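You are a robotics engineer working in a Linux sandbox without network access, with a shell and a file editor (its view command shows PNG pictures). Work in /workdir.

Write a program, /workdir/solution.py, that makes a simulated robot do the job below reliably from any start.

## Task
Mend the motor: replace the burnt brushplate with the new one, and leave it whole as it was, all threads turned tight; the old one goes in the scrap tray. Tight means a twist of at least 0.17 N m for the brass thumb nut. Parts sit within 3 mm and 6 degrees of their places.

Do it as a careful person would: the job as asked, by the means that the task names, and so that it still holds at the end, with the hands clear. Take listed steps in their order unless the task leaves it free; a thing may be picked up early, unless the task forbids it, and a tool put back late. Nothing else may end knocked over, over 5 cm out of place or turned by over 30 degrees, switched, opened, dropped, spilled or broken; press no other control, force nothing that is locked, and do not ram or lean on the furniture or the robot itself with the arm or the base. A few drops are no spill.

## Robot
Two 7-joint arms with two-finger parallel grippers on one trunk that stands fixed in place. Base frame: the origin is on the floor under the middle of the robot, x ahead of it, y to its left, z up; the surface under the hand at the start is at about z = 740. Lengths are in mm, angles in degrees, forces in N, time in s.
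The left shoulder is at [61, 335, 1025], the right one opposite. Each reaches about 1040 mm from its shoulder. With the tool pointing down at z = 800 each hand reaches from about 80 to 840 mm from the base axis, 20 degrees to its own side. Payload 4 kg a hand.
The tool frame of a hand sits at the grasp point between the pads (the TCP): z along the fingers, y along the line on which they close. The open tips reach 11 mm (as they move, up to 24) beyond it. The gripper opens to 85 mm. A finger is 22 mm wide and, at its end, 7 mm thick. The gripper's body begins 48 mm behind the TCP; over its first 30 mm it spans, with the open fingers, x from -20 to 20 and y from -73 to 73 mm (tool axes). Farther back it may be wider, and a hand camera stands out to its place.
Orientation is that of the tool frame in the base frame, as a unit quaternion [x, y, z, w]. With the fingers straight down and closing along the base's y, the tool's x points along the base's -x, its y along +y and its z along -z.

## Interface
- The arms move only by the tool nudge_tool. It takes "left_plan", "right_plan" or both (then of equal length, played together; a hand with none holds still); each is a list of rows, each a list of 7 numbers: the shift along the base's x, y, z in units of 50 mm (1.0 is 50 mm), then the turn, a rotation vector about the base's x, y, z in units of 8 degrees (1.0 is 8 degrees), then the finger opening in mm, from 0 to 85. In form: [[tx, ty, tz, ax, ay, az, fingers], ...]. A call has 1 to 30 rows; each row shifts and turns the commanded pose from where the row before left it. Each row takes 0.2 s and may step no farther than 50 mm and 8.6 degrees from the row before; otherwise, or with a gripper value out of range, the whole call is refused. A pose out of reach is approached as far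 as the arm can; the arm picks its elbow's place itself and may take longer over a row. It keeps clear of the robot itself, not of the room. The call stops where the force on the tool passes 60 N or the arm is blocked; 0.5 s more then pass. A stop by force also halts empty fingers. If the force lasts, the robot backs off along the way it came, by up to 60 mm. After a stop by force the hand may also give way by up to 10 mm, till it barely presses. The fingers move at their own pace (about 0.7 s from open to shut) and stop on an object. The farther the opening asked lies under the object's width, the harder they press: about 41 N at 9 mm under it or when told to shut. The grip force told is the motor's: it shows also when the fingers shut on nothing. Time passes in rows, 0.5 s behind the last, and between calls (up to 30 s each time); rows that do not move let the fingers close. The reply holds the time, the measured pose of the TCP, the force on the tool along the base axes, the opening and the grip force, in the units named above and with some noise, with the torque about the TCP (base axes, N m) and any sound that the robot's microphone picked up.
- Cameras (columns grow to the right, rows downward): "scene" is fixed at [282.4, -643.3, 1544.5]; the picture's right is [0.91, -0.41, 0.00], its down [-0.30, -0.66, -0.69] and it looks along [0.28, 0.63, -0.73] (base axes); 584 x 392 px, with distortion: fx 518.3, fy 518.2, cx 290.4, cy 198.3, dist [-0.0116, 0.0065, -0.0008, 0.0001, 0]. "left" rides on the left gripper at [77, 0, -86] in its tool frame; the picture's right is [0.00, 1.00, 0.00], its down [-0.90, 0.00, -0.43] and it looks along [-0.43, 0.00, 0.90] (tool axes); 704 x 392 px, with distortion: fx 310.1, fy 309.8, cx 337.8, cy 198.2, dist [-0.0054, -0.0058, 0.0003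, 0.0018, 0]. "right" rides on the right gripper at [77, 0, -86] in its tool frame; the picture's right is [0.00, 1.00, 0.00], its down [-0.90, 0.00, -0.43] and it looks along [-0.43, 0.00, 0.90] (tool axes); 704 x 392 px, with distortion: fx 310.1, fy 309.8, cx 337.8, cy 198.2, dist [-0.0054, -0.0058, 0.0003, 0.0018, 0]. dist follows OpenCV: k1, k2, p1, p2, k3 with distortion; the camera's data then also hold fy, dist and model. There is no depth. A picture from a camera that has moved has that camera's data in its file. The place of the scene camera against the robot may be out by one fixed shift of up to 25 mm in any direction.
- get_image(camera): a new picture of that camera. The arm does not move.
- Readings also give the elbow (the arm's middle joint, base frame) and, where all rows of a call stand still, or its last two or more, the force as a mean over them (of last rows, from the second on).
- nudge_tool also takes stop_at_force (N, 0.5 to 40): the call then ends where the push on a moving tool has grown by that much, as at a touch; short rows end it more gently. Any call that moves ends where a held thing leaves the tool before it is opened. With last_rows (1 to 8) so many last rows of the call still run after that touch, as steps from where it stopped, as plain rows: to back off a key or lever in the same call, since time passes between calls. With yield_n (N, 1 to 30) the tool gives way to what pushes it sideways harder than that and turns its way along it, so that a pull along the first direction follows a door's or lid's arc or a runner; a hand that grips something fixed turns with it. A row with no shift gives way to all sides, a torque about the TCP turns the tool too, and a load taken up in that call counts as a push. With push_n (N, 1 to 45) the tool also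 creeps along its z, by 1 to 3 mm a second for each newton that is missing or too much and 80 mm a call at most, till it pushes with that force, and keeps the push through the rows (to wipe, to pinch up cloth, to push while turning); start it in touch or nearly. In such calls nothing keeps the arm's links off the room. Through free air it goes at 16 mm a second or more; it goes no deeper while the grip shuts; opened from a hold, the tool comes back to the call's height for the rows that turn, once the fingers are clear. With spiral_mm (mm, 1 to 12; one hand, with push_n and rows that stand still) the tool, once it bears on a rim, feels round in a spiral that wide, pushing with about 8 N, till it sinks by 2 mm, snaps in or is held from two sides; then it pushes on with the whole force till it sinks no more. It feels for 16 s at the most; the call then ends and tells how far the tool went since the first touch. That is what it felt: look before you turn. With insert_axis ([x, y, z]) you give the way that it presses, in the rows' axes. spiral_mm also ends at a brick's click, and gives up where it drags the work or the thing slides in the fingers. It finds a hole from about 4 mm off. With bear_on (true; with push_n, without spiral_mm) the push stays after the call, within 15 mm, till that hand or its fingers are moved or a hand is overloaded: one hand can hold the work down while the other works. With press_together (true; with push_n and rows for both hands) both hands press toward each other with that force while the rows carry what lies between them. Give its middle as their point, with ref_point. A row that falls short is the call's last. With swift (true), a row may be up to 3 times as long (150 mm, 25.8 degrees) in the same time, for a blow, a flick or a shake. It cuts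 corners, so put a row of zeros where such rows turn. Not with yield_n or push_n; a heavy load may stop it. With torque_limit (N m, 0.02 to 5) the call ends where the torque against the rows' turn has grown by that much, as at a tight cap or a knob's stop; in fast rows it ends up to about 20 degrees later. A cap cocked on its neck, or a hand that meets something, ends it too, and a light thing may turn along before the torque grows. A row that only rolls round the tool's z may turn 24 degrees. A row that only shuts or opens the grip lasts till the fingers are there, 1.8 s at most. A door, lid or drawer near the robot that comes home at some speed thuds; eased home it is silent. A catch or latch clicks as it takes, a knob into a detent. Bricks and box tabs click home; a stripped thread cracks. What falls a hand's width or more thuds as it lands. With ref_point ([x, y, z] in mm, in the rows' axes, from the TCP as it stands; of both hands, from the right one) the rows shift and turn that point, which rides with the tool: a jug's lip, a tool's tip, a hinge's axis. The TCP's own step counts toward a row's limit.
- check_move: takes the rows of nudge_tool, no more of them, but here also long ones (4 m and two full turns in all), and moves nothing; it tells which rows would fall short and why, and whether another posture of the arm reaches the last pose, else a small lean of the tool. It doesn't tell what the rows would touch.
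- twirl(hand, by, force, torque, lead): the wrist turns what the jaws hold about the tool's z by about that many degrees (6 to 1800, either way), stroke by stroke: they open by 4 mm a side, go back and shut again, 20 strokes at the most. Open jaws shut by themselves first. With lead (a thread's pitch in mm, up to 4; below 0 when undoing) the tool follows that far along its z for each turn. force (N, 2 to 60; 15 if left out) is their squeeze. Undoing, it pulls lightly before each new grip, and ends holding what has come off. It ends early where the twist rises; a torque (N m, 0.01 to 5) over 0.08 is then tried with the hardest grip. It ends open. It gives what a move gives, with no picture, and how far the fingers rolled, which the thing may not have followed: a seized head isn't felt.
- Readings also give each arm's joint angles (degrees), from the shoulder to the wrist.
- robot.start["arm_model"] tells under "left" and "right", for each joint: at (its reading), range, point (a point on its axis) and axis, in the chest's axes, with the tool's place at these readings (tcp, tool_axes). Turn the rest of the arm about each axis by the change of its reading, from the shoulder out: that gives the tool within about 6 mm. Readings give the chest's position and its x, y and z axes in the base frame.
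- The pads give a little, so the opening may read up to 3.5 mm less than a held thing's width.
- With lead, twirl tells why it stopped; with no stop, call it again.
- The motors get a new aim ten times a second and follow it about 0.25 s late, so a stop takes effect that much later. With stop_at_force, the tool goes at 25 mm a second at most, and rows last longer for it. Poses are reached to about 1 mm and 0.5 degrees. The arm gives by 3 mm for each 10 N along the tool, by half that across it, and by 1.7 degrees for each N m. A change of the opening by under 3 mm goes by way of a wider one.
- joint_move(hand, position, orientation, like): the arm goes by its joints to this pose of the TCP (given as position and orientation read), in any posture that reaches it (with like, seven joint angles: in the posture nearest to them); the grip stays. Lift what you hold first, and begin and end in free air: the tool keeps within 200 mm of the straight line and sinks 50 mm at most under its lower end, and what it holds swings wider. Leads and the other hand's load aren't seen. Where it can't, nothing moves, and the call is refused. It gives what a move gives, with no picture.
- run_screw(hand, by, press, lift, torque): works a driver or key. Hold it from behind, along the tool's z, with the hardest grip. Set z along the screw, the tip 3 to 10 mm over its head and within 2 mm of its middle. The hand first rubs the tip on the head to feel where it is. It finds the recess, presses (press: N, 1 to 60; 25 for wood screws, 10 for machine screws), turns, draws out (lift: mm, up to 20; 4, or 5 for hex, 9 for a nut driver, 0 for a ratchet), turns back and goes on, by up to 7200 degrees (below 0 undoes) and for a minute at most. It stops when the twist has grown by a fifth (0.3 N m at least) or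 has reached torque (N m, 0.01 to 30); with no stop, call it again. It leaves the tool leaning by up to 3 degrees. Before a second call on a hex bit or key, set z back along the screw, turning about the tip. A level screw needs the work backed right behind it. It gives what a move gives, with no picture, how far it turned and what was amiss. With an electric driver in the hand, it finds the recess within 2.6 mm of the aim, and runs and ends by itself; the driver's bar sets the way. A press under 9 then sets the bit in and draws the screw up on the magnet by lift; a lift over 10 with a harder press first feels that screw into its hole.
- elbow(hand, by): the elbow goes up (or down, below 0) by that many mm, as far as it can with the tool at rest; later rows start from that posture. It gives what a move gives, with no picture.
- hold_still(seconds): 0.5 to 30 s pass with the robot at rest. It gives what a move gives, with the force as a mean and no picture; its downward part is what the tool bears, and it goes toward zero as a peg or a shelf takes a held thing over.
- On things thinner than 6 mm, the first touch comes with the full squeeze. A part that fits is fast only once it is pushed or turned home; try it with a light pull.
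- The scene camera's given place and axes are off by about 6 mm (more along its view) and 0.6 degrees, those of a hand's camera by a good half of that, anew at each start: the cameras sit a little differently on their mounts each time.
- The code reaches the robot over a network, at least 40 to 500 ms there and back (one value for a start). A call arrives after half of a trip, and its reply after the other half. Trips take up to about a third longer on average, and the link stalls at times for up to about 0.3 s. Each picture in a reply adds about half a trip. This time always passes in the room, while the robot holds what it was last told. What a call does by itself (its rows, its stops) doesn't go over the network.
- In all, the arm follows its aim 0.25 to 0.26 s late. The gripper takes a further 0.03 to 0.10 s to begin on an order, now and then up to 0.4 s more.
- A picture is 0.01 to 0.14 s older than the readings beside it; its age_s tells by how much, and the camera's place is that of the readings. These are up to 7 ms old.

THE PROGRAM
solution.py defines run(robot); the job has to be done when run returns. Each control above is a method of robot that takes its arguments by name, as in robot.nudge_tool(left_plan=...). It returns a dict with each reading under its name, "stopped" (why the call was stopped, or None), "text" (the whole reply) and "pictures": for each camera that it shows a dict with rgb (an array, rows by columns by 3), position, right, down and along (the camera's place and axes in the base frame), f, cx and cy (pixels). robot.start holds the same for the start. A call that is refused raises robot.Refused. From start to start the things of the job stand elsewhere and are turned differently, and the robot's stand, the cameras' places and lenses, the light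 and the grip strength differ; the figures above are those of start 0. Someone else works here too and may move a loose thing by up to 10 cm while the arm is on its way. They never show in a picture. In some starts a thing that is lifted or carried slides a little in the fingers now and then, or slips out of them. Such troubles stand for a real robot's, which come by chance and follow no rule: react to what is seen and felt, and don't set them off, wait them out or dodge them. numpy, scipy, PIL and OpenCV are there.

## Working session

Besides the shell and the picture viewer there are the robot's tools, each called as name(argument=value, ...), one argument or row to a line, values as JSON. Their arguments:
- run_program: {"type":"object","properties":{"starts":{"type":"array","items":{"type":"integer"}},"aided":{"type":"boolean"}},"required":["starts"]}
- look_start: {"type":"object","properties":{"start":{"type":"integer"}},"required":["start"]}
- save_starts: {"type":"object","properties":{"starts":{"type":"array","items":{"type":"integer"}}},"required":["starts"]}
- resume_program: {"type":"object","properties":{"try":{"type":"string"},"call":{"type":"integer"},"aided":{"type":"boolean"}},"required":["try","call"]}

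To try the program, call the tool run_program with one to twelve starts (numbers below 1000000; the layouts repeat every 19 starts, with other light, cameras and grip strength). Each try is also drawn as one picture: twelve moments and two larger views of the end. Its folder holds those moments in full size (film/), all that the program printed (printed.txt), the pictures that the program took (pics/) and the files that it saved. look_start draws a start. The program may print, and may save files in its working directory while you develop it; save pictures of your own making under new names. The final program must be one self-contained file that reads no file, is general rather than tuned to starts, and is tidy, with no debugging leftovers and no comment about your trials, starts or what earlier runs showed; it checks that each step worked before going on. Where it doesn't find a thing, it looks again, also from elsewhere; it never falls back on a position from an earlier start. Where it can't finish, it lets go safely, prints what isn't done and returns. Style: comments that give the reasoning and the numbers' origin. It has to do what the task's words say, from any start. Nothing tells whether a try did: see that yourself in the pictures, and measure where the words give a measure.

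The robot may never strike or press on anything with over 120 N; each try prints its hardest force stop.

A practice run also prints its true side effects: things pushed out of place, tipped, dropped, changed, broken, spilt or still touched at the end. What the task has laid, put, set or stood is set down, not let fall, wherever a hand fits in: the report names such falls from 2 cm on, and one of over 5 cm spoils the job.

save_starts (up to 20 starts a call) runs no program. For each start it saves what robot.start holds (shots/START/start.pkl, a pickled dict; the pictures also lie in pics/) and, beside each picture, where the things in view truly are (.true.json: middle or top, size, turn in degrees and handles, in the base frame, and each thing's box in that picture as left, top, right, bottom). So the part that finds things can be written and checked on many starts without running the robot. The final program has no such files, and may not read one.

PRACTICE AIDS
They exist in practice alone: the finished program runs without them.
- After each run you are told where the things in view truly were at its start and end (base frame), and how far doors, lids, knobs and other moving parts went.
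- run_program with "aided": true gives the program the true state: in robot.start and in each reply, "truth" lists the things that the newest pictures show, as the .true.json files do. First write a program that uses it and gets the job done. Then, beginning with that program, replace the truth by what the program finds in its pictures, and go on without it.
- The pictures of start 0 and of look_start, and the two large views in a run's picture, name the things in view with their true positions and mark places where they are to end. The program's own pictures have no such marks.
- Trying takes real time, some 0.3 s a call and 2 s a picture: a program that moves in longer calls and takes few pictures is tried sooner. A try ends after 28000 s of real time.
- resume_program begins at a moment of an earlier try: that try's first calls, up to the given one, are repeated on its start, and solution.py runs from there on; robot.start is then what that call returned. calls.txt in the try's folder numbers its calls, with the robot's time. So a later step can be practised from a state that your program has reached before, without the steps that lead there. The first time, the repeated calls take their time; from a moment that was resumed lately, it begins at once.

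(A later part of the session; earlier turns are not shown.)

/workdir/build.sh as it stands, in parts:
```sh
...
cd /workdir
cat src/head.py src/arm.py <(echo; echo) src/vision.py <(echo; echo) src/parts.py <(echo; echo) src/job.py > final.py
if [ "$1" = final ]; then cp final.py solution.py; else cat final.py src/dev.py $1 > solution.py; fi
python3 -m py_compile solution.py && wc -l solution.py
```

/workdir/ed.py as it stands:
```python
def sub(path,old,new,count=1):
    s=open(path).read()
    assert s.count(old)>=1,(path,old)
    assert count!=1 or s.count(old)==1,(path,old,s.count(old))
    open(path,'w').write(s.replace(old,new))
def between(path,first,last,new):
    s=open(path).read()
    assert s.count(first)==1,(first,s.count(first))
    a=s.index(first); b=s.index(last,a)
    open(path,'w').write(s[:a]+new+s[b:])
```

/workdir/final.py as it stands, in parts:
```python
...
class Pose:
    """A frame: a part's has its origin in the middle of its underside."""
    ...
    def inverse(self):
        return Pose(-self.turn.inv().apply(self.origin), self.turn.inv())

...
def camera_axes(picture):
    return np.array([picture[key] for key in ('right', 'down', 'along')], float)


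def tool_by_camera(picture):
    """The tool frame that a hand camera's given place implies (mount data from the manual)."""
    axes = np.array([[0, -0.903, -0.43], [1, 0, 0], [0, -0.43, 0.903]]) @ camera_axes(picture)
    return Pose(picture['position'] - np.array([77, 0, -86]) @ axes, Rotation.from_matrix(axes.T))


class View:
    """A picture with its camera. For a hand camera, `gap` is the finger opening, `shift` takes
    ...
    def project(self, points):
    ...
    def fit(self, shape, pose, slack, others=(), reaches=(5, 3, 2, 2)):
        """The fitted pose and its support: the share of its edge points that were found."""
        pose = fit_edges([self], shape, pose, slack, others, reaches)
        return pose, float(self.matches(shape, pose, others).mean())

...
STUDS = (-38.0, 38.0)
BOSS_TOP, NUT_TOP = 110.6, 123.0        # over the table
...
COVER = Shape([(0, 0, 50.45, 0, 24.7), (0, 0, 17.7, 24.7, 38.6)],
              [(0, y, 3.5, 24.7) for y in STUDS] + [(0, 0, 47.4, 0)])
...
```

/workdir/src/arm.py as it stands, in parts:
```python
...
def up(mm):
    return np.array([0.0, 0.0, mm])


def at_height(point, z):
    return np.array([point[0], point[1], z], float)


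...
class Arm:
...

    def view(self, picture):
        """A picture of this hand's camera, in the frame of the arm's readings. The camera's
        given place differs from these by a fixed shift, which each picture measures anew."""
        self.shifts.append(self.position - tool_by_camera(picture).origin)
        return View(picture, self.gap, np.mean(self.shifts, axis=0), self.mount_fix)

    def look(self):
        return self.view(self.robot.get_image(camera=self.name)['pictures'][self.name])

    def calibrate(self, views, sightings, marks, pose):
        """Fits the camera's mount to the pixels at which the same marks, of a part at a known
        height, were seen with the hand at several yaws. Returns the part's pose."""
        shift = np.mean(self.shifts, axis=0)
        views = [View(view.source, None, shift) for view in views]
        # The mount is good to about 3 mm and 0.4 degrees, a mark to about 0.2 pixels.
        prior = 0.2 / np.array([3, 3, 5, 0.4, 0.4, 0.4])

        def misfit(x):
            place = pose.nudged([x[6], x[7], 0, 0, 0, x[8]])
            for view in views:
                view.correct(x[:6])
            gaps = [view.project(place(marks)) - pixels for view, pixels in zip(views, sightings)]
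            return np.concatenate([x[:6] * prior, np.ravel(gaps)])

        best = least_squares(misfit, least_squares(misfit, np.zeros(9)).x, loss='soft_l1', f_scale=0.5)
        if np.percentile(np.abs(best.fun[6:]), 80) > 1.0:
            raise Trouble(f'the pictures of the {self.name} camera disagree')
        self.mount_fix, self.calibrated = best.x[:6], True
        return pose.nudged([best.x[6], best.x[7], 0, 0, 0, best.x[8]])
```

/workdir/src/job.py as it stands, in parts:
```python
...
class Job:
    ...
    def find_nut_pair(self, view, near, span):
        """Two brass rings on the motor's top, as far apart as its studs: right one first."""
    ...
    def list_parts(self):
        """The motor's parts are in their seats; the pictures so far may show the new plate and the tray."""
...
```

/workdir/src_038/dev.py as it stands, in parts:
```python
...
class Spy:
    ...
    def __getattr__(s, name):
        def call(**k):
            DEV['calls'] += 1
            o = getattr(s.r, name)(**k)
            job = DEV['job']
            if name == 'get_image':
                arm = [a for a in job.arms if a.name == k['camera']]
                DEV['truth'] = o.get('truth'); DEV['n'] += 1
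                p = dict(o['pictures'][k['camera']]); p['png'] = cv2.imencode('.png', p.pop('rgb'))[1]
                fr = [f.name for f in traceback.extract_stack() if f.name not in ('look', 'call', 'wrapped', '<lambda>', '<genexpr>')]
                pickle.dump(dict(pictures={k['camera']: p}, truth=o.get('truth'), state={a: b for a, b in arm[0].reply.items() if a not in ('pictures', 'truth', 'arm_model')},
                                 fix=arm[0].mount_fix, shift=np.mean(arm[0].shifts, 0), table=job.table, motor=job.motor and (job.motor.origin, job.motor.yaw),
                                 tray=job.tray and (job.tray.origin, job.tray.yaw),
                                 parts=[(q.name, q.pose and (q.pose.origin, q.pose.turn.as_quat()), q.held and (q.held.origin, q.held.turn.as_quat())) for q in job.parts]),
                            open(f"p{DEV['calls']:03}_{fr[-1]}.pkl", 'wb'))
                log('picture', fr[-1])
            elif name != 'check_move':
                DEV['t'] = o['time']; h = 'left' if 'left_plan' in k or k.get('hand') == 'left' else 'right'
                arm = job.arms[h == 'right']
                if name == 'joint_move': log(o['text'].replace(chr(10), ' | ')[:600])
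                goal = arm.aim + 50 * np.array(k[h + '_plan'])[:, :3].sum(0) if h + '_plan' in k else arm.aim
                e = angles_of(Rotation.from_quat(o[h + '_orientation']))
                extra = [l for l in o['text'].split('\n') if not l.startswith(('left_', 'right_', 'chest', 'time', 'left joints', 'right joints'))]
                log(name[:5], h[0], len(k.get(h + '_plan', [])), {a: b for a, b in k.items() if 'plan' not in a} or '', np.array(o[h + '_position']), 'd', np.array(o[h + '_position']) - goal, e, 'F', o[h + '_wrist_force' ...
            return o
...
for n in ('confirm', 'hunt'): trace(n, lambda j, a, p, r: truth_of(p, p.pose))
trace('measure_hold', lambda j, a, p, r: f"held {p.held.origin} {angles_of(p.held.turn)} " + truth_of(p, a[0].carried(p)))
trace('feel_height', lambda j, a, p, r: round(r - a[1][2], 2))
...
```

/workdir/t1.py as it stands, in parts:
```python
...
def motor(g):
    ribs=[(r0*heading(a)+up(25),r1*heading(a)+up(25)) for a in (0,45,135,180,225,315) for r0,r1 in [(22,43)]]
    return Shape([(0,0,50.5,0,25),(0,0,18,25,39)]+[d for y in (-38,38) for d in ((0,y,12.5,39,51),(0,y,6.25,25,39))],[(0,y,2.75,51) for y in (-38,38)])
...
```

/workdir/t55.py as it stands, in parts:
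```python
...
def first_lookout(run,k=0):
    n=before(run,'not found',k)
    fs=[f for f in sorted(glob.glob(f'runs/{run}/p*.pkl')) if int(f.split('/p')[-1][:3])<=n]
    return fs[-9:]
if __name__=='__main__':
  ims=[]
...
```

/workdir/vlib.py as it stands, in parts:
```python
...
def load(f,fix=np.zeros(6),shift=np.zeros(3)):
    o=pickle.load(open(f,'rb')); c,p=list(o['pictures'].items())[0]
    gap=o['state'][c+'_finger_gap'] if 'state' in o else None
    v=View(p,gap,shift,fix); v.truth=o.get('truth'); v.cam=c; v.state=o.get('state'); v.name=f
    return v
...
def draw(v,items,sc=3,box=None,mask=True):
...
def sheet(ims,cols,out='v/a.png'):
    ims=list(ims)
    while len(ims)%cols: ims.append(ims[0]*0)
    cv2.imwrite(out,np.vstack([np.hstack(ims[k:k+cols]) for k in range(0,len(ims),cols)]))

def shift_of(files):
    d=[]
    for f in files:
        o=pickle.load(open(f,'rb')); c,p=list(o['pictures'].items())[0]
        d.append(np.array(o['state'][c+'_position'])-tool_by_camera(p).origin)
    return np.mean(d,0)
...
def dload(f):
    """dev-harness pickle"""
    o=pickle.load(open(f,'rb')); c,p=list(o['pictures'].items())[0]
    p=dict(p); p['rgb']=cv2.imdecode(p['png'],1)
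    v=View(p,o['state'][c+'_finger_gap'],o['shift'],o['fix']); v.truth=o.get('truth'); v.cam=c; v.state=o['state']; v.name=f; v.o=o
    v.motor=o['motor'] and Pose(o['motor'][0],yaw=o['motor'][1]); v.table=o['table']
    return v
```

View /workdir/v/a.png

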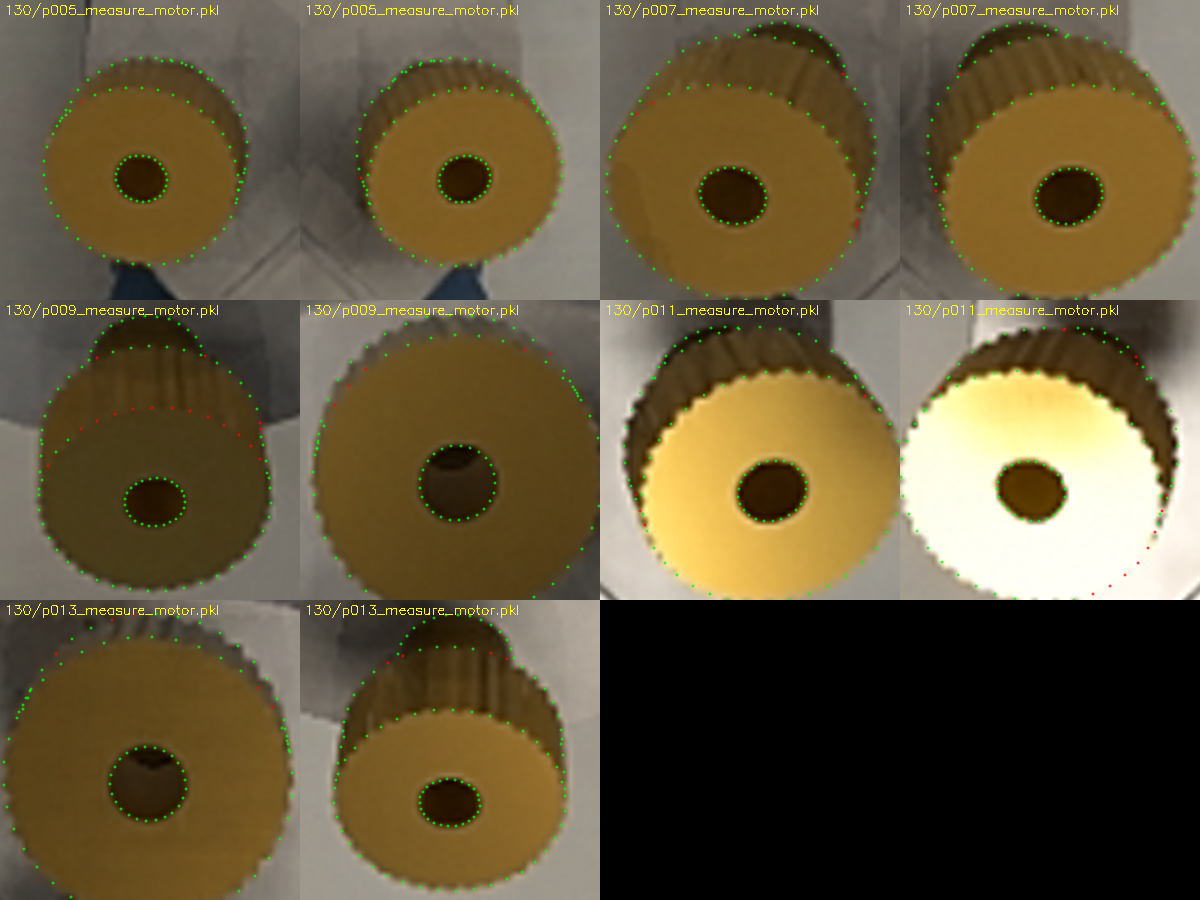

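```bash
cd /workdir && cat > t61.py <<'EOF'
from vlib import *
for run in sorted(glob.glob('runs/04[01]_*')+glob.glob('runs/039_*')+glob.glob('runs/02[3-6]_*')):
  for cam in ('left','right'):
    A=[];B=[];E=[]
    for f in sorted(glob.glob(run+'/p*.pkl'))[:40]:
        o=pickle.load(open(f,'rb')); c,p=list(o['pictures'].items())[0]
        if c!=cam: continue
        T=tool_by_camera(p); A.append(np.c_[np.eye(3),T.turn.as_matrix()[:,:2]]); B.append(np.array(o['state'][c+'_position'])-T.origin)
        E.append((T.turn.inv()*Rotation.from_quat(o['state'][c+'_orientation'])).as_rotvec(degrees=True))
    if len(A)<6: continue
    x=np.linalg.lstsq(np.vstack(A),np.ravel(B),rcond=None)[0]; r=(np.vstack(A)@x-np.ravel(B)).reshape(-1,3)
    print(run[5:],cam[0],'b',x[:3],'m',x[3:],'res',r.std(0),np.abs(r).max().round(2),'rot',np.mean(E,0))
EOF
python3 t61.py; python3 - <<'EOF'
import pickle
o=pickle.load(open('/workdir/runs/041_start130/p005_measure_motor.pkl','rb'))
p=o['pictures']['right']; print({k:v for k,v in p.items() if k!='png'})
EOF
```

```text
023_start32 r b [-1.64  1.96 -1.03] m [ 0.19 -0.09] res [0.19 0.2  0.26] 0.8 rot [0.04 0.08 0.06]
023_start33 r b [ 1.79 -0.71 -0.69] m [ 0.22 -0.03] res [0.17 0.16 0.23] 0.81 rot [-0.02 -0.02  0.  ]
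023_start34 r b [ 1.02 -2.41 -0.63] m [-0.46 -0.1 ] res [0.21 0.18 0.29] 1.18 rot [0.02 0.01 0.04]
023_start35 r b [-0.24 -1.98 -0.64] m [0.29 0.03] res [0.17 0.19 0.26] 0.94 rot [ 0.03 -0.05  0.01]
023_start36 l b [-0.32 -0.29  0.58] m [0.32 0.12] res [0.19 0.19 0.27] 0.68 rot [ 0.01  0.04 -0.04]
023_start36 r b [-0.75 -1.56 -0.77] m [ 0.32 -0.12] res [0.21 0.27 0.39] 0.79 rot [0.06 0.01 0.  ]
023_start37 r b [ 1.46 -1.21 -0.82] m [0.26 0.09] res [0.17 0.17 0.21] 0.63 rot [ 0.02  0.03 -0.11]
023_start38 r b [-0.5  -1.75 -0.64] m [ 0.15 -0.07] res [0.15 0.14 0.2 ] 0.45 rot [ 0.07 -0.02  0.01]
023_start39 r b [-0.23  1.7  -0.77] m [0.14 0.04] res [0.17 0.2  0.2 ] 0.62 rot [0.03 0.05 0.01]
023_start40 l b [0.49 0.15 0.58] m [ 0.27 -0.11] res [0.18 0.19 0.29] 0.67 rot [-0.01  0.03  0.03]
023_start40 r b [ 1.17  1.28 -0.74] m [ 0.19 -0.18] res [0.15 0.19 0.11] 0.31 rot [-0.01 -0.01  0.07]
023_start41 r b [-2.42  0.03 -0.98] m [ 0.25 -0.03] res [0.17 0.2  0.18] 0.51 rot [-0.01  0.04 -0.03]
023_start42 l b [ 0.45 -0.27  0.89] m [ 0.32 -0.14] res [0.17 0.13 0.21] 0.48 rot [-0.07  0.06  0.1 ]
023_start42 r b [ 2.41 -0.45 -1.04] m [ 0.21 -0.1 ] res [0.14 0.07 0.23] 0.35 rot [0.02 0.03 0.1 ]
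023_start43 r b [-1.27  1.81 -0.86] m [0.24 0.15] res [0.16 0.17 0.27] 0.86 rot [-0.    0.02 -0.1 ]
024_start44 r b [ 2.22  1.4  -1.03] m [0.23 0.05] res [0.2  0.19 0.3 ] 0.66 rot [ 0.03 -0.01 -0.  ]
024_start45 l b [ 0.24 -0.55  0.76] m [0.35 0.03] res [0.08 0.13 0.15] 0.31 rot [-0.03  0.04 -0.01]
024_start45 r b [ 1.37 -1.76 -0.85] m [0.26 0.  ] res [0.16 0.19 0.22] 0.7 rot [-0.03  0.03 -0.02]
024_start46 r b [ 1.05 -2.17 -0.93] m [ 0.19 -0.03] res [0.17 0.17 0.22] 0.6 rot [0.02 0.01 0.03]
024_start47 l b [-0.34  0.66  0.76] m [ 0.36 -0.09] res [0.14 0.24 0.41] 0.57 rot [0.04 0.01 0.05]
024_start47 r b [-1.96  1.12 -0.87] m [0.23 0.03] res [0.19 0.19 0.35] 1.13 rot [-0.01 -0.    0.05]
024_start48 l b [-0.2   0.4   0.85] m [-0.17  0.19] res [0.13 0.16 0.18] 0.53 rot [ 0.02  0.06 -0.12]
024_start49 l b [0.66 0.   0.87] m [0.31 0.07] res [0.18 0.18 0.26] 0.58 rot [ 0.02  0.05 -0.02]
024_start49 r b [ 1.81  1.49 -1.01] m [0.13 0.17] res [0.21 0.21 0.23] 0.47 rot [ 0.08  0.05 -0.03]
024_start50 r b [ 0.95 -1.68 -0.8 ] m [0.18 0.07] res [0.14 0.16 0.2 ] 0.65 rot [ 0.    0.01 -0.06]
024_start51 r b [-2.06 -0.26 -0.83] m [0.17 0.  ] res [0.17 0.22 0.25] 0.7 rot [0.   0.04 0.06]
024_start52 r b [-0.1  -2.56 -0.98] m [ 0.22 -0.  ] res [0.13 0.16 0.16] 0.4 rot [ 0.02 -0.01 -0.01]
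024_start53 r b [ 0.92  1.73 -0.87] m [ 0.23 -0.07] res [0.13 0.19 0.29] 1.0 rot [0.05 0.07 0.06]
024_start54 r b [-2.22 -0.08 -0.88] m [0.16 0.12] res [0.2  0.32 0.21] 1.2 rot [ 0.06  0.05 -0.13]
024_start55 l b [-0.04  0.33  2.24] m [1.09 0.04] res [0.16 0.18 0.26] 0.75 rot [ 0.04  0.06 -0.05]
024_start55 r b [-0.74  1.45 -0.72] m [ 0.17 -0.08] res [0.15 0.17 0.21] 0.34 rot [ 0.07  0.03 -0.04]
025_start47 l b [-0.28  0.61  0.87] m [ 0.29 -0.2 ] res [0.12 0.23 0.19] 0.38 rot [0.01 0.04 0.07]
025_start47 r b [-1.95  1.19 -0.9 ] m [ 0.21 -0.07] res [0.15 0.27 0.32] 0.84 rot [0.01 0.   0.04]
025_start49 l b [0.59 0.03 0.81] m [0.23 0.1 ] res [0.17 0.2  0.42] 1.58 rot [ 0.    0.07 -0.04]
025_start49 r b [ 1.84  1.61 -0.94] m [0.21 0.03] res [0.16 0.16 0.22] 0.4 rot [ 0.08  0.05 -0.02]
025_start56 r b [ 2.14  0.77 -1.  ] m [ 0.23 -0.11] res [0.17 0.25 0.24] 0.77 rot [-0.03  0.07  0.11]
025_start57 r b [-2.22  0.78 -0.83] m [ 0.19 -0.08] res [0.17 0.22 0.24] 0.61 rot [ 0.06 -0.    0.01]
025_start58 r b [-0.28  2.32 -0.89] m [ 0.28 -0.07] res [0.19 0.18 0.16] 0.44 rot [-0.02 -0.01  0.02]
025_start59 l b [-0.56 -0.24  0.77] m [0.29 0.03] res [0.17 0.19 0.19] 0.47 rot [0.03 0.03 0.02]
025_start59 r b [-1.92 -1.11 -0.82] m [ 0.13 -0.11] res [0.13 0.15 0.12] 0.19 rot [0.04 0.05 0.06]
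025_start61 l b [-0.51  0.31  1.04] m [0.3  0.03] res [0.18 0.16 0.26] 0.67 rot [-0.02 -0.01  0.  ]
025_start61 r b [-2.55 -0.07 -0.94] m [ 0.28 -0.01] res [0.14 0.28 0.32] 0.63 rot [-0.03 -0.02 -0.  ]
025_start62 r b [ 1.69  1.02 -0.8 ] m [ 0.32 -0.06] res [0.19 0.19 0.23] 0.66 rot [0.   0.02 0.  ]
025_start63 r b [ 1.22 -1.17 -0.63] m [ 0.17 -0.1 ] res [0.21 0.25 0.24] 0.62 rot [-0.01  0.01  0.09]
025_start64 l b [-0.5  -0.33  0.96] m [0.32 0.06] res [0.18 0.07 0.18] 0.34 rot [ 0.03 -0.02  0.03]
025_start64 r b [-1.43 -1.88 -0.93] m [ 0.31 -0.11] res [0.17 0.22 0.29] 0.76 rot [ 0.   -0.04  0.05]
025_start65 r b [ 2.55 -0.17 -1.07] m [0.28 0.11] res [0.24 0.19 0.32] 0.91 rot [0.04 0.04 0.01]
039_start0 r b [-0.27  2.31 -0.97] m [ 0.26 -0.11] res [0.21 0.21 0.21] 0.59 rot [0.03 0.03 0.04]
039_start1 r b [-1.67  1.38 -0.95] m [0.29 0.13] res [0.15 0.16 0.17] 0.42 rot [ 0.04  0.06 -0.02]
039_start10 l b [-0.19  0.65  0.94] m [ 0.17 -0.06] res [0.15 0.2  0.19] 0.66 rot [0.04 0.   0.04]
039_start12 r b [-1.58 -0.58 -0.79] m [0.35 0.02] res [0.19 0.16 0.17] 0.48 rot [-0.    0.04  0.02]
039_start14 r b [-1.79 -1.19 -0.94] m [0.26 0.09] res [0.17 0.15 0.19] 0.53 rot [0.03 0.04 0.01]
039_start16 r b [ 2.07  0.16 -0.91] m [0.33 0.08] res [0.18 0.18 0.24] 0.79 rot [ 0.06  0.06 -0.06]
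039_start17 r b [ 1.35 -0.51 -0.77] m [0.13 0.  ] res [0.16 0.21 0.14] 0.56 rot [-0.09  0.07 -0.04]
039_start18 r b [ 1.83  0.35 -0.66] m [0.26 0.05] res [0.14 0.15 0.19] 0.54 rot [ 0.04 -0.   -0.03]
039_start3 r b [ 1.76 -0.49 -0.87] m [0.23 0.05] res [0.18 0.14 0.18] 0.49 rot [-0.03  0.09 -0.02]
039_start5 r b [ 1.93  0.88 -0.71] m [ 0.24 -0.08] res [0.16 0.17 0.19] 0.53 rot [ 0.02 -0.04  0.04]
039_start8 l b [-20.42 -28.82   0.68] m [-20.41  27.88] res [0.08 0.13 0.19] 0.29 rot [0.06 0.06 0.01]
039_start8 r b [ 1.59 -1.8  -0.97] m [0.27 0.12] res [0.19 0.18 0.24] 0.63 rot [ 0.07  0.06 -0.02]
039_start9 l b [ 0.26 -0.51  0.74] m [0.18 0.02] res [0.14 0.18 0.18] 0.46 rot [-0.01  0.03  0.02]
040_start116 l b [0.03 0.57 0.99] m [0.23 0.01] res [0.16 0.22 0.18] 0.66 rot [ 0.02 -0.    0.03]
040_start116 r b [-1.13  2.02 -0.9 ] m [ 0.05 -0.25] res [0.14 0.17 0.21] 0.28 rot [ 0.06 -0.03  0.02]
040_start117 r b [ 2.5  -0.45 -0.87] m [0.23 0.05] res [0.17 0.2  0.13] 0.47 rot [-0.02 -0.03 -0.03]
040_start118 l b [-0.34 -0.14  0.57] m [0.23 0.01] res [0.16 0.18 0.21] 0.43 rot [ 0.04 -0.   -0.02]
040_start118 r b [-1.37 -0.98 -0.74] m [0.18 0.08] res [0.12 0.17 0.12] 0.36 rot [ 0.01  0.   -0.02]
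040_start119 r b [-1.67  0.47 -0.78] m [ 0.28 -0.02] res [0.17 0.18 0.22] 0.51 rot [-0.03 -0.01  0.01]
040_start120 r b [-2.54 -0.71 -0.96] m [0.27 0.04] res [0.27 0.14 0.26] 0.99 rot [ 0.01  0.04 -0.03]
040_start121 l b [0.64 0.18 0.91] m [0.2 0. ] res [0.13 0.08 0.18] 0.39 rot [-0.01  0.04 -0.  ]
040_start121 r b [ 1.64  1.64 -0.91] m [0.25 0.02] res [0.24 0.18 0.26] 1.14 rot [ 0.02 -0.01  0.  ]
040_start122 r b [-1.75 -1.39 -0.68] m [0.48 0.06] res [0.15 0.2  0.34] 0.65 rot [-0.06  0.06 -0.02]
040_start123 l b [-0.66  0.14  0.5 ] m [0.34 0.03] res [0.13 0.08 0.16] 0.27 rot [-0.02  0.13 -0.02]
040_start123 r b [-1.95 -0.74 -0.92] m [0.24 0.  ] res [0.21 0.15 0.21] 0.45 rot [ 0.03  0.11 -0.01]
040_start124 l b [-0.19  0.64  0.79] m [ 0.24 -0.04] res [0.17 0.16 0.18] 0.45 rot [-0.03  0.04 -0.01]
040_start125 l b [-0.66 -0.48  0.93] m [ 0.26 -0.01] res [0.13 0.18 0.16] 0.45 rot [-0.02  0.06  0.01]
040_start125 r b [-0.85 -2.56 -1.05] m [0.14 0.03] res [0.17 0.17 0.18] 0.41 rot [-0.01  0.05  0.04]
040_start126 r b [ 0.84 -2.34 -0.96] m [ 0.25 -0.07] res [0.19 0.16 0.16] 0.58 rot [-0.05  0.02  0.02]
040_start127 r b [-0.82  1.98 -0.83] m [ 0.32 -0.15] res [0.16 0.22 0.24] 0.6 rot [0.03 0.02 0.06]
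041_start128 r b [ 1.76 -0.52 -0.74] m [0.21 0.06] res [0.16 0.22 0.17] 0.82 rot [-0.04  0.04 -0.08]
041_start129 r b [-1.45  1.18 -0.77] m [0.27 0.08] res [0.13 0.18 0.29] 1.19 rot [ 0.01  0.03 -0.06]
041_start130 r b [-1.92 -0.62  0.99] m [-3.41 -0.09] res [0.15 0.2  0.21] 0.59 rot [0.01 0.03 0.1 ]
041_start131 l b [-0.45  0.    0.71] m [0.25 0.05] res [0.2  0.22 0.32] 0.77 rot [-0.   -0.   -0.01]
041_start131 r b [-1.72 -0.81 -0.82] m [ 0.19 -0.04] res [0.2  0.32 0.21] 0.59 rot [-0.    0.01  0.04]
041_start132 r b [ 1.78  0.84 -0.79] m [0.27 0.  ] res [0.22 0.18 0.21] 0.62 rot [0.04 0.02 0.03]
041_start133 r b [ 1.51  1.76 -0.84] m [ 0.28 -0.06] res [0.18 0.2  0.2 ] 0.66 rot [-0.02  0.    0.05]
041_start134 r b [-1.33  1.25 -0.76] m [0.26 0.03] res [0.11 0.18 0.19] 0.49 rot [-0.06  0.07 -0.02]
041_start135 l b [-0.28  0.7   0.92] m [ 0.21 -0.16] res [0.16 0.2  0.24] 0.58 rot [-0.02  0.01  0.06]
041_start135 r b [-1.94  1.43 -1.01] m [ 0.27 -0.15] res [0.13 0.21 0.09] 0.4 rot [ 0.   -0.04  0.07]
041_start136 r b [-0.39 -1.73 -0.58] m [0.21 0.02] res [0.16 0.15 0.2 ] 0.43 rot [ 0.01 -0.03  0.  ]
041_start137 l b [ 0.45 -0.26  0.73] m [ 0.26 -0.1 ] res [0.17 0.17 0.26] 0.55 rot [-0.04 -0.    0.02]
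041_start137 r b [ 1.72 -0.1  -0.97] m [ 0.14 -0.18] res [0.11 0.17 0.26] 0.49 rot [-0.06  0.03  0.04]
041_start138 r b [-1.96 -0.76 -0.93] m [0.24 0.28] res [0.17 0.18 0.23] 0.6 rot [-0.04  0.05 -0.16]
041_start139 r b [-1.28 -1.88 -0.84] m [0.18 0.1 ] res [0.17 0.15 0.23] 0.65 rot [-0.01 -0.01 -0.05]
{'position': array([ 600.2,  -51. , 1040.5]), 'right': array([-2.6e-03,  1.0e+00,  9.0e-04]), 'down': array([0.9023, 0.002 , 0.4312]), 'along': array([ 0.4312,  0.002 , -0.9023]), 'f': 310.1, 'cx': 337.8, 'cy': 198.2, 'fy': 309.8, 'dist': array([-0.0054, -0.0058,  0.0003,  0.0018,  0.    ]), 'model': 'radial', 'age_s': 0.098}
```

```bash
cd /workdir && cp -r src src_041 && cat > /tmp/e.py <<'EOF'
import sys; sys.path.insert(0,'/workdir')
from ed import *
A='src/arm.py'
between(A,"    def view(self, picture):","    def look(self):",'''    def shift_of(self, picture):
        """What takes a picture's given place into the frame of the arm's readings: one fixed shift
        along the base's axes and one along the camera's own. Each picture measures their sum anew."""
        axes, sums = zip(*self.shifts)
        both = np.linalg.lstsq(np.vstack([np.hstack([np.eye(3), a.T]) for a in axes]), np.ravel(sums), rcond=0.02)[0]
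        return both[:3] + both[3:] @ camera_axes(picture)

    def view(self, picture):
        self.shifts.append((camera_axes(picture), self.position - tool_by_camera(picture).origin))
        return View(picture, self.gap, self.shift_of(picture), self.mount_fix)

''')
sub(A,'''        shift = np.mean(self.shifts, axis=0)
        views = [View(view.source, None, shift) for view in views]
''','''        views = [View(view.source, None, self.shift_of(view.source)) for view in views]
''')
sub('src/dev.py',"shift=np.mean(arm[0].shifts, 0)","shift=arm[0].position - tool_by_camera(p).origin if len(arm[0].shifts) < 8 else arm[0].shift_of(p)")
EOF
python3 /tmp/e.py; cat > t62.py <<'EOF'
from t55 import *
def replay(run):
    """new shift model over the run's pictures; returns job, arm, and a function file->view"""
    j=J; fs=sorted(glob.glob(f'runs/{run}/p*.pkl'),key=lambda f:int(f.split('/p')[-1].split('_')[0]))
    ms=[f for f in fs if 'measure_motor' in f]; cam=dload(ms[0]).cam; arm=j.arms[cam=='right']; arm.shifts=[]; arm.mount_fix=np.zeros(6)
    def view(f):
        d=dload(f); arm.reply=d.state; v=arm.view(d.source); v.name=f; v.o=d.o; v.d=d; return v
    views=[];S=[]
    for f in ms:
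        v=view(f); j.table=v.d.table; j.motor=v.d.motor
        pair=j.find_nut_pair(v,j.motor.origin,60)
        if pair: views.append(v); S.append(v.project(np.array([n(up(26)) for n in pair])))
    after=dload(fs[fs.index(ms[-1])+1])
    j.table=after.table
    j.motor=arm.calibrate(views,S,np.array([[0,y,NUT_TOP] for y in STUDS]),Pose(at_height(j.motor.origin,j.table),yaw=j.motor.yaw))
    return j,arm,view,fs,after.motor
if __name__=='__main__':
    for run in ['041_start130','024_start55','023_start34','040_start122','041_start128','041_start133']:
        try:
            j,arm,view,fs,old=replay(run); print(run,old.origin,'->',j.motor.origin,round(j.motor.yaw,2),arm.mount_fix)
        except Exception as e: print(run,e)
    j,arm,view,fs,old=replay('041_start130'); j.views=[]; j.list_parts(); ims=[]
    for f in fs:
        if 'measure_hold' in f and int(f.split('/p')[-1].split('_')[0]) in (111,698,701,723,748,773,857,882):
            v=view(f); h=v.o['parts'][2][2]; j.cover.held=Pose(h[0],Rotation.from_quat(h[1])); g=v.tool*j.cover.held
            p,s=v.fit(COVER,g,[2,2,0,0,0,2]); print(f,h[0],(v.tool.inverse()*p).origin,s)
            ims.append(cv2.resize(draw(v,[(COVER,p)],sc=2,box=700),(500,500),interpolation=cv2.INTER_AREA))
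    sheet(ims,4)
EOF
python3 t62.py
```

```text
041_start130 [686.34 -49.69 739.9 ] -> [684.91 -49.7  739.9 ] 0.09 [ 0.62  4.78  0.66 -0.01  0.21  0.04]
024_start55 [584.86   0.29 739.8 ] -> [585.08   0.27 739.8 ] 0.38 [-1.99 -0.66 -8.21  0.34  0.39  0.16]
023_start34 [535.08  50.27 740.1 ] -> [534.95  50.27 740.1 ] 0.36 [ 0.91  3.97  7.22 -0.05  0.23  0.15]
040_start122 [684.99 -49.8  739.9 ] -> [685.2  -49.81 739.9 ] -0.01 [ 0.   -0.7  -8.11  0.39 -0.2  -0.06]
041_start128 [535.03 -49.79 739.8 ] -> [535.07 -49.84 739.8 ] -0.7 [ 1.01 -5.12  5.77  0.03 -0.16 -0.04]
041_start133 [634.93 -49.69 739.9 ] -> [635.01 -49.69 739.9 ] 0.22 [ 0.73 -1.25  0.73  0.5  -0.1  -0.12]
runs/041_start130/p111_measure_hold.pkl [-1.09  0.   48.39] [-0.8   0.08 48.4 ] 0.8200093623519744
runs/041_start130/p698_measure_hold.pkl [-1.01  0.   49.4 ] [-0.09  0.19 49.4 ] 0.7943061652182872
runs/041_start130/p701_measure_hold.pkl [-1.01  0.   49.4 ] [-0.04  0.16 49.4 ] 0.80954630509297
runs/041_start130/p723_measure_hold.pkl [ 0.71  0.   48.6 ] [ 2.01  0.18 48.6 ] 0.7936224808191858
runs/041_start130/p748_measure_hold.pkl [ 1.33  0.   48.3 ] [ 2.4   0.24 48.3 ] 0.8216099616899694
runs/041_start130/p773_measure_hold.pkl [ 0.52  0.   49.5 ] [ 2.26  0.22 49.5 ] 0.6869373130799377
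runs/041_start130/p857_measure_hold.pkl [ 0.86  0.   48.91] [ 2.09  0.1  48.91] 0.8028406025032488
runs/041_start130/p882_measure_hold.pkl [-0.14  0.   48.2 ] [ 1.6  0.2 48.2] 0.5187903954260644
```

View /workdir/v/a.png

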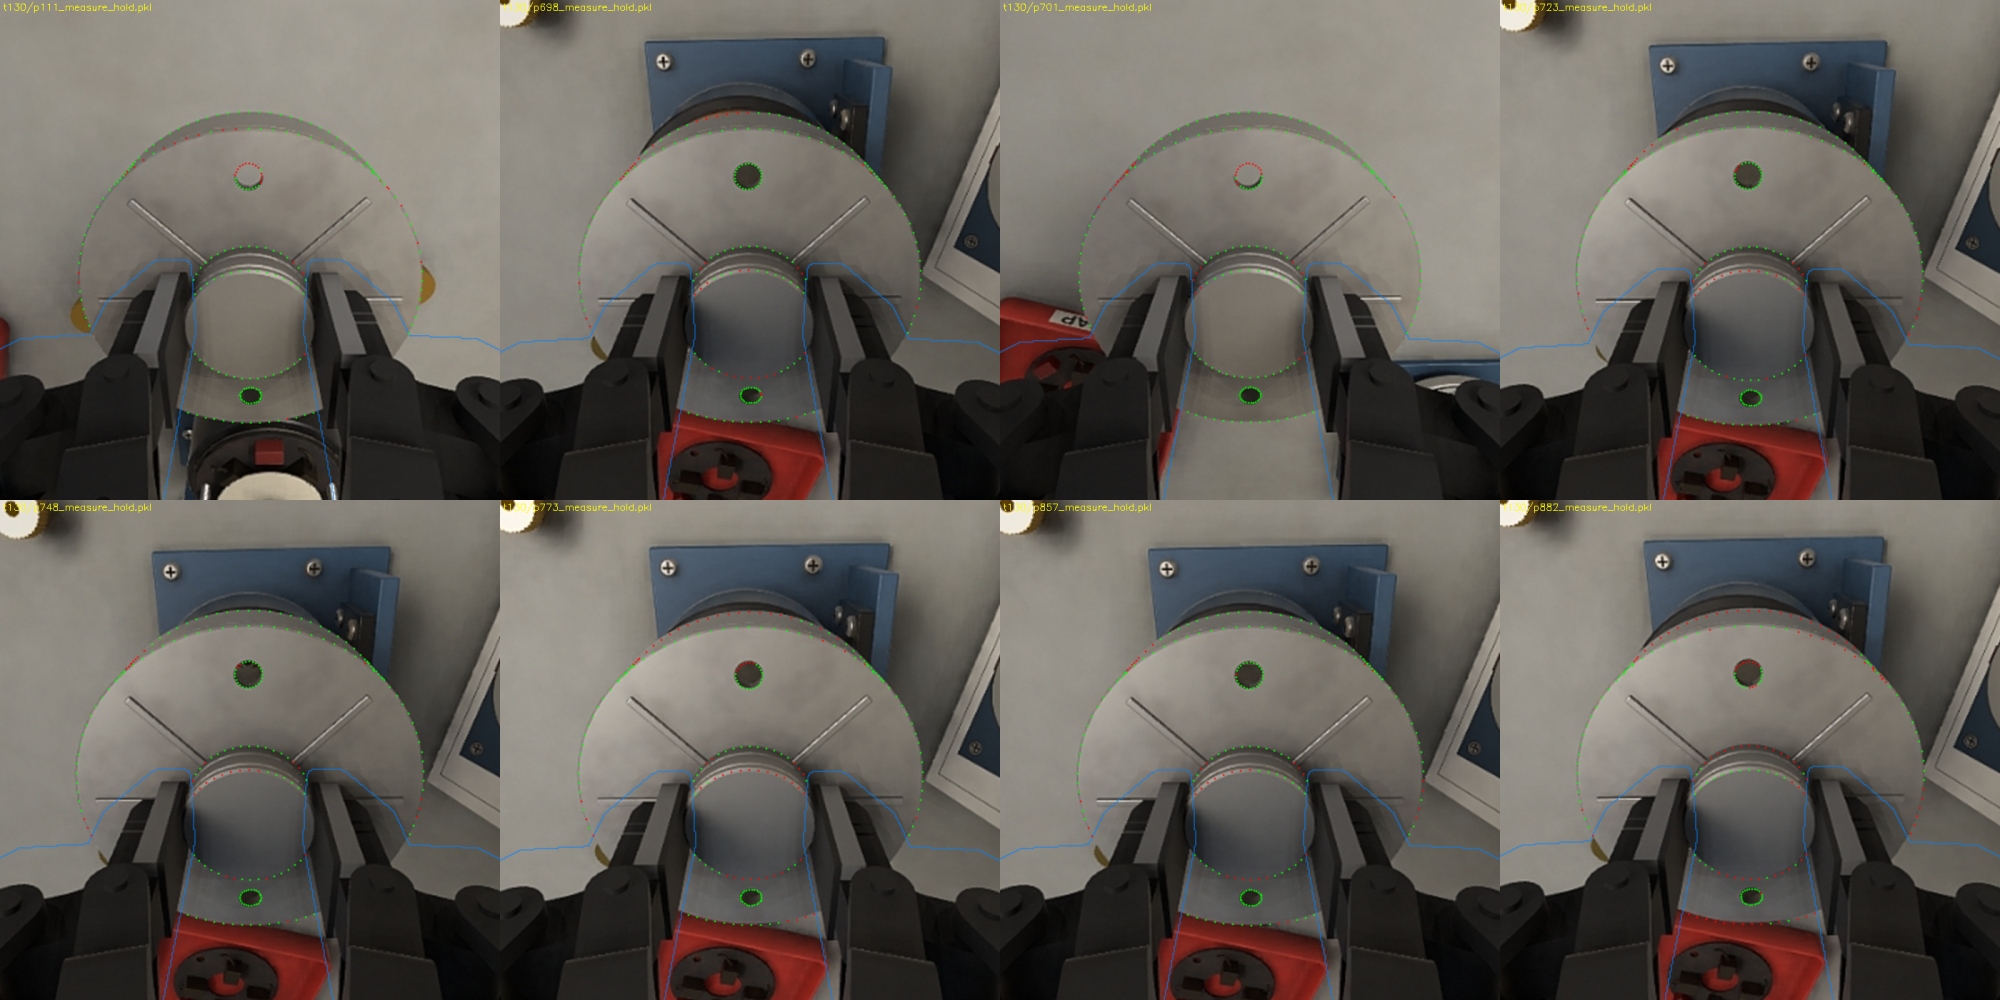

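```bash
cd /workdir && ls && wc -l src/*.py && cat build.sh && diff -r src src_041
```

```text
__pycache__
body.py
build.sh
ed.py
fallen.pkl
final.py
final_030.py
final_035.py
fixes.pkl
groups.pkl
lg.sh
lg2.sh
lib0.py
mont.py
nutres.pkl
ortho0.py
pics
runs
shots
solution.py
src
src_014
src_017
src_021
src_025
src_029
src_032
src_034
src_035
src_038
src_041
start0
t1.py
t10.py
t11.py
t12.py
t13.py
t14.py
t15.py
t16.py
t17.py
t18.py
t19.py
t2.py
t20.py
t21.py
t22.py
t23.py
t24.py
t25.py
t26.py
t27.py
t28.py
t29.py
t3.py
t30.py
t31.py
t32.py
t33.py
t34.py
t35.py
t36.py
t37.py
t38.py
t39.py
t4.py
t40.py
t41.py
t42.py
t43.py
t44.py
t45.py
t46.py
t47.py
t48.py
t49.py
t5.py
t50.py
t51.py
t52.py
t53.py
t54.py
t55.py
t56.py
t57.py
t58.py
t59.py
t6.py
t60.py
t61.py
t62.py
t7.py
t8.py
t9.py
v
vlib.py
   289 src/arm.py
    30 src/collect.py
    92 src/dev.py
    24 src/exp1.py
    50 src/exp10.py
    19 src/exp2.py
    39 src/exp3.py
    24 src/exp4.py
    31 src/exp5.py
    56 src/exp6.py
    55 src/exp7.py
    35 src/exp8.py
    44 src/exp9.py
    25 src/head.py
   984 src/job.py
   252 src/parts.py
   276 src/vision.py
  2325 total
#!/bin/bash
cd /workdir
cat src/head.py src/arm.py <(echo; echo) src/vision.py <(echo; echo) src/parts.py <(echo; echo) src/job.py > final.py
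if [ "$1" = final ]; then cp final.py solution.py; else cat final.py src/dev.py $1 > solution.py; fi
python3 -m py_compile solution.py && wc -l solution.py
diff -r src/arm.py src_041/arm.py
257,263d256
<     def shift_of(self, picture):
<         """What takes a picture's given place into the frame of the arm's readings: one fixed shift
<         along the base's axes and one along the camera's own. Each picture measures their sum anew."""
<         axes, sums = zip(*self.shifts)
<         both = np.linalg.lstsq(np.vstack([np.hstack([np.eye(3), a.T]) for a in axes]), np.ravel(sums), rcond=0.02)[0]
<         return both[:3] + both[3:] @ camera_axes(picture)
< 
265,266c258,261
<         self.shifts.append((camera_axes(picture), self.position - tool_by_camera(picture).origin))
<         return View(picture, self.gap, self.shift_of(picture), self.mount_fix)
---
>         """A picture of this hand's camera, in the frame of the arm's readings. The camera's
>         given place differs from these by a fixed shift, which each picture measures anew."""
>         self.shifts.append(self.position - tool_by_camera(picture).origin)
>         return View(picture, self.gap, np.mean(self.shifts, axis=0), self.mount_fix)
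274c269,270
<         views = [View(view.source, None, self.shift_of(view.source)) for view in views]
---
>         shift = np.mean(self.shifts, axis=0)
>         views = [View(view.source, None, shift) for view in views]
diff -r src/dev.py src_041/dev.py
29c29
<                                  fix=arm[0].mount_fix, shift=arm[0].position - tool_by_camera(p).origin if len(arm[0].shifts) < 8 else arm[0].shift_of(p), table=job.table, motor=job.motor and (job.motor.origin, job.motor.yaw),
---
>                                  fix=arm[0].mount_fix, shift=np.mean(arm[0].shifts, 0), table=job.table, motor=job.motor and (job.motor.origin, job.motor.yaw),
```

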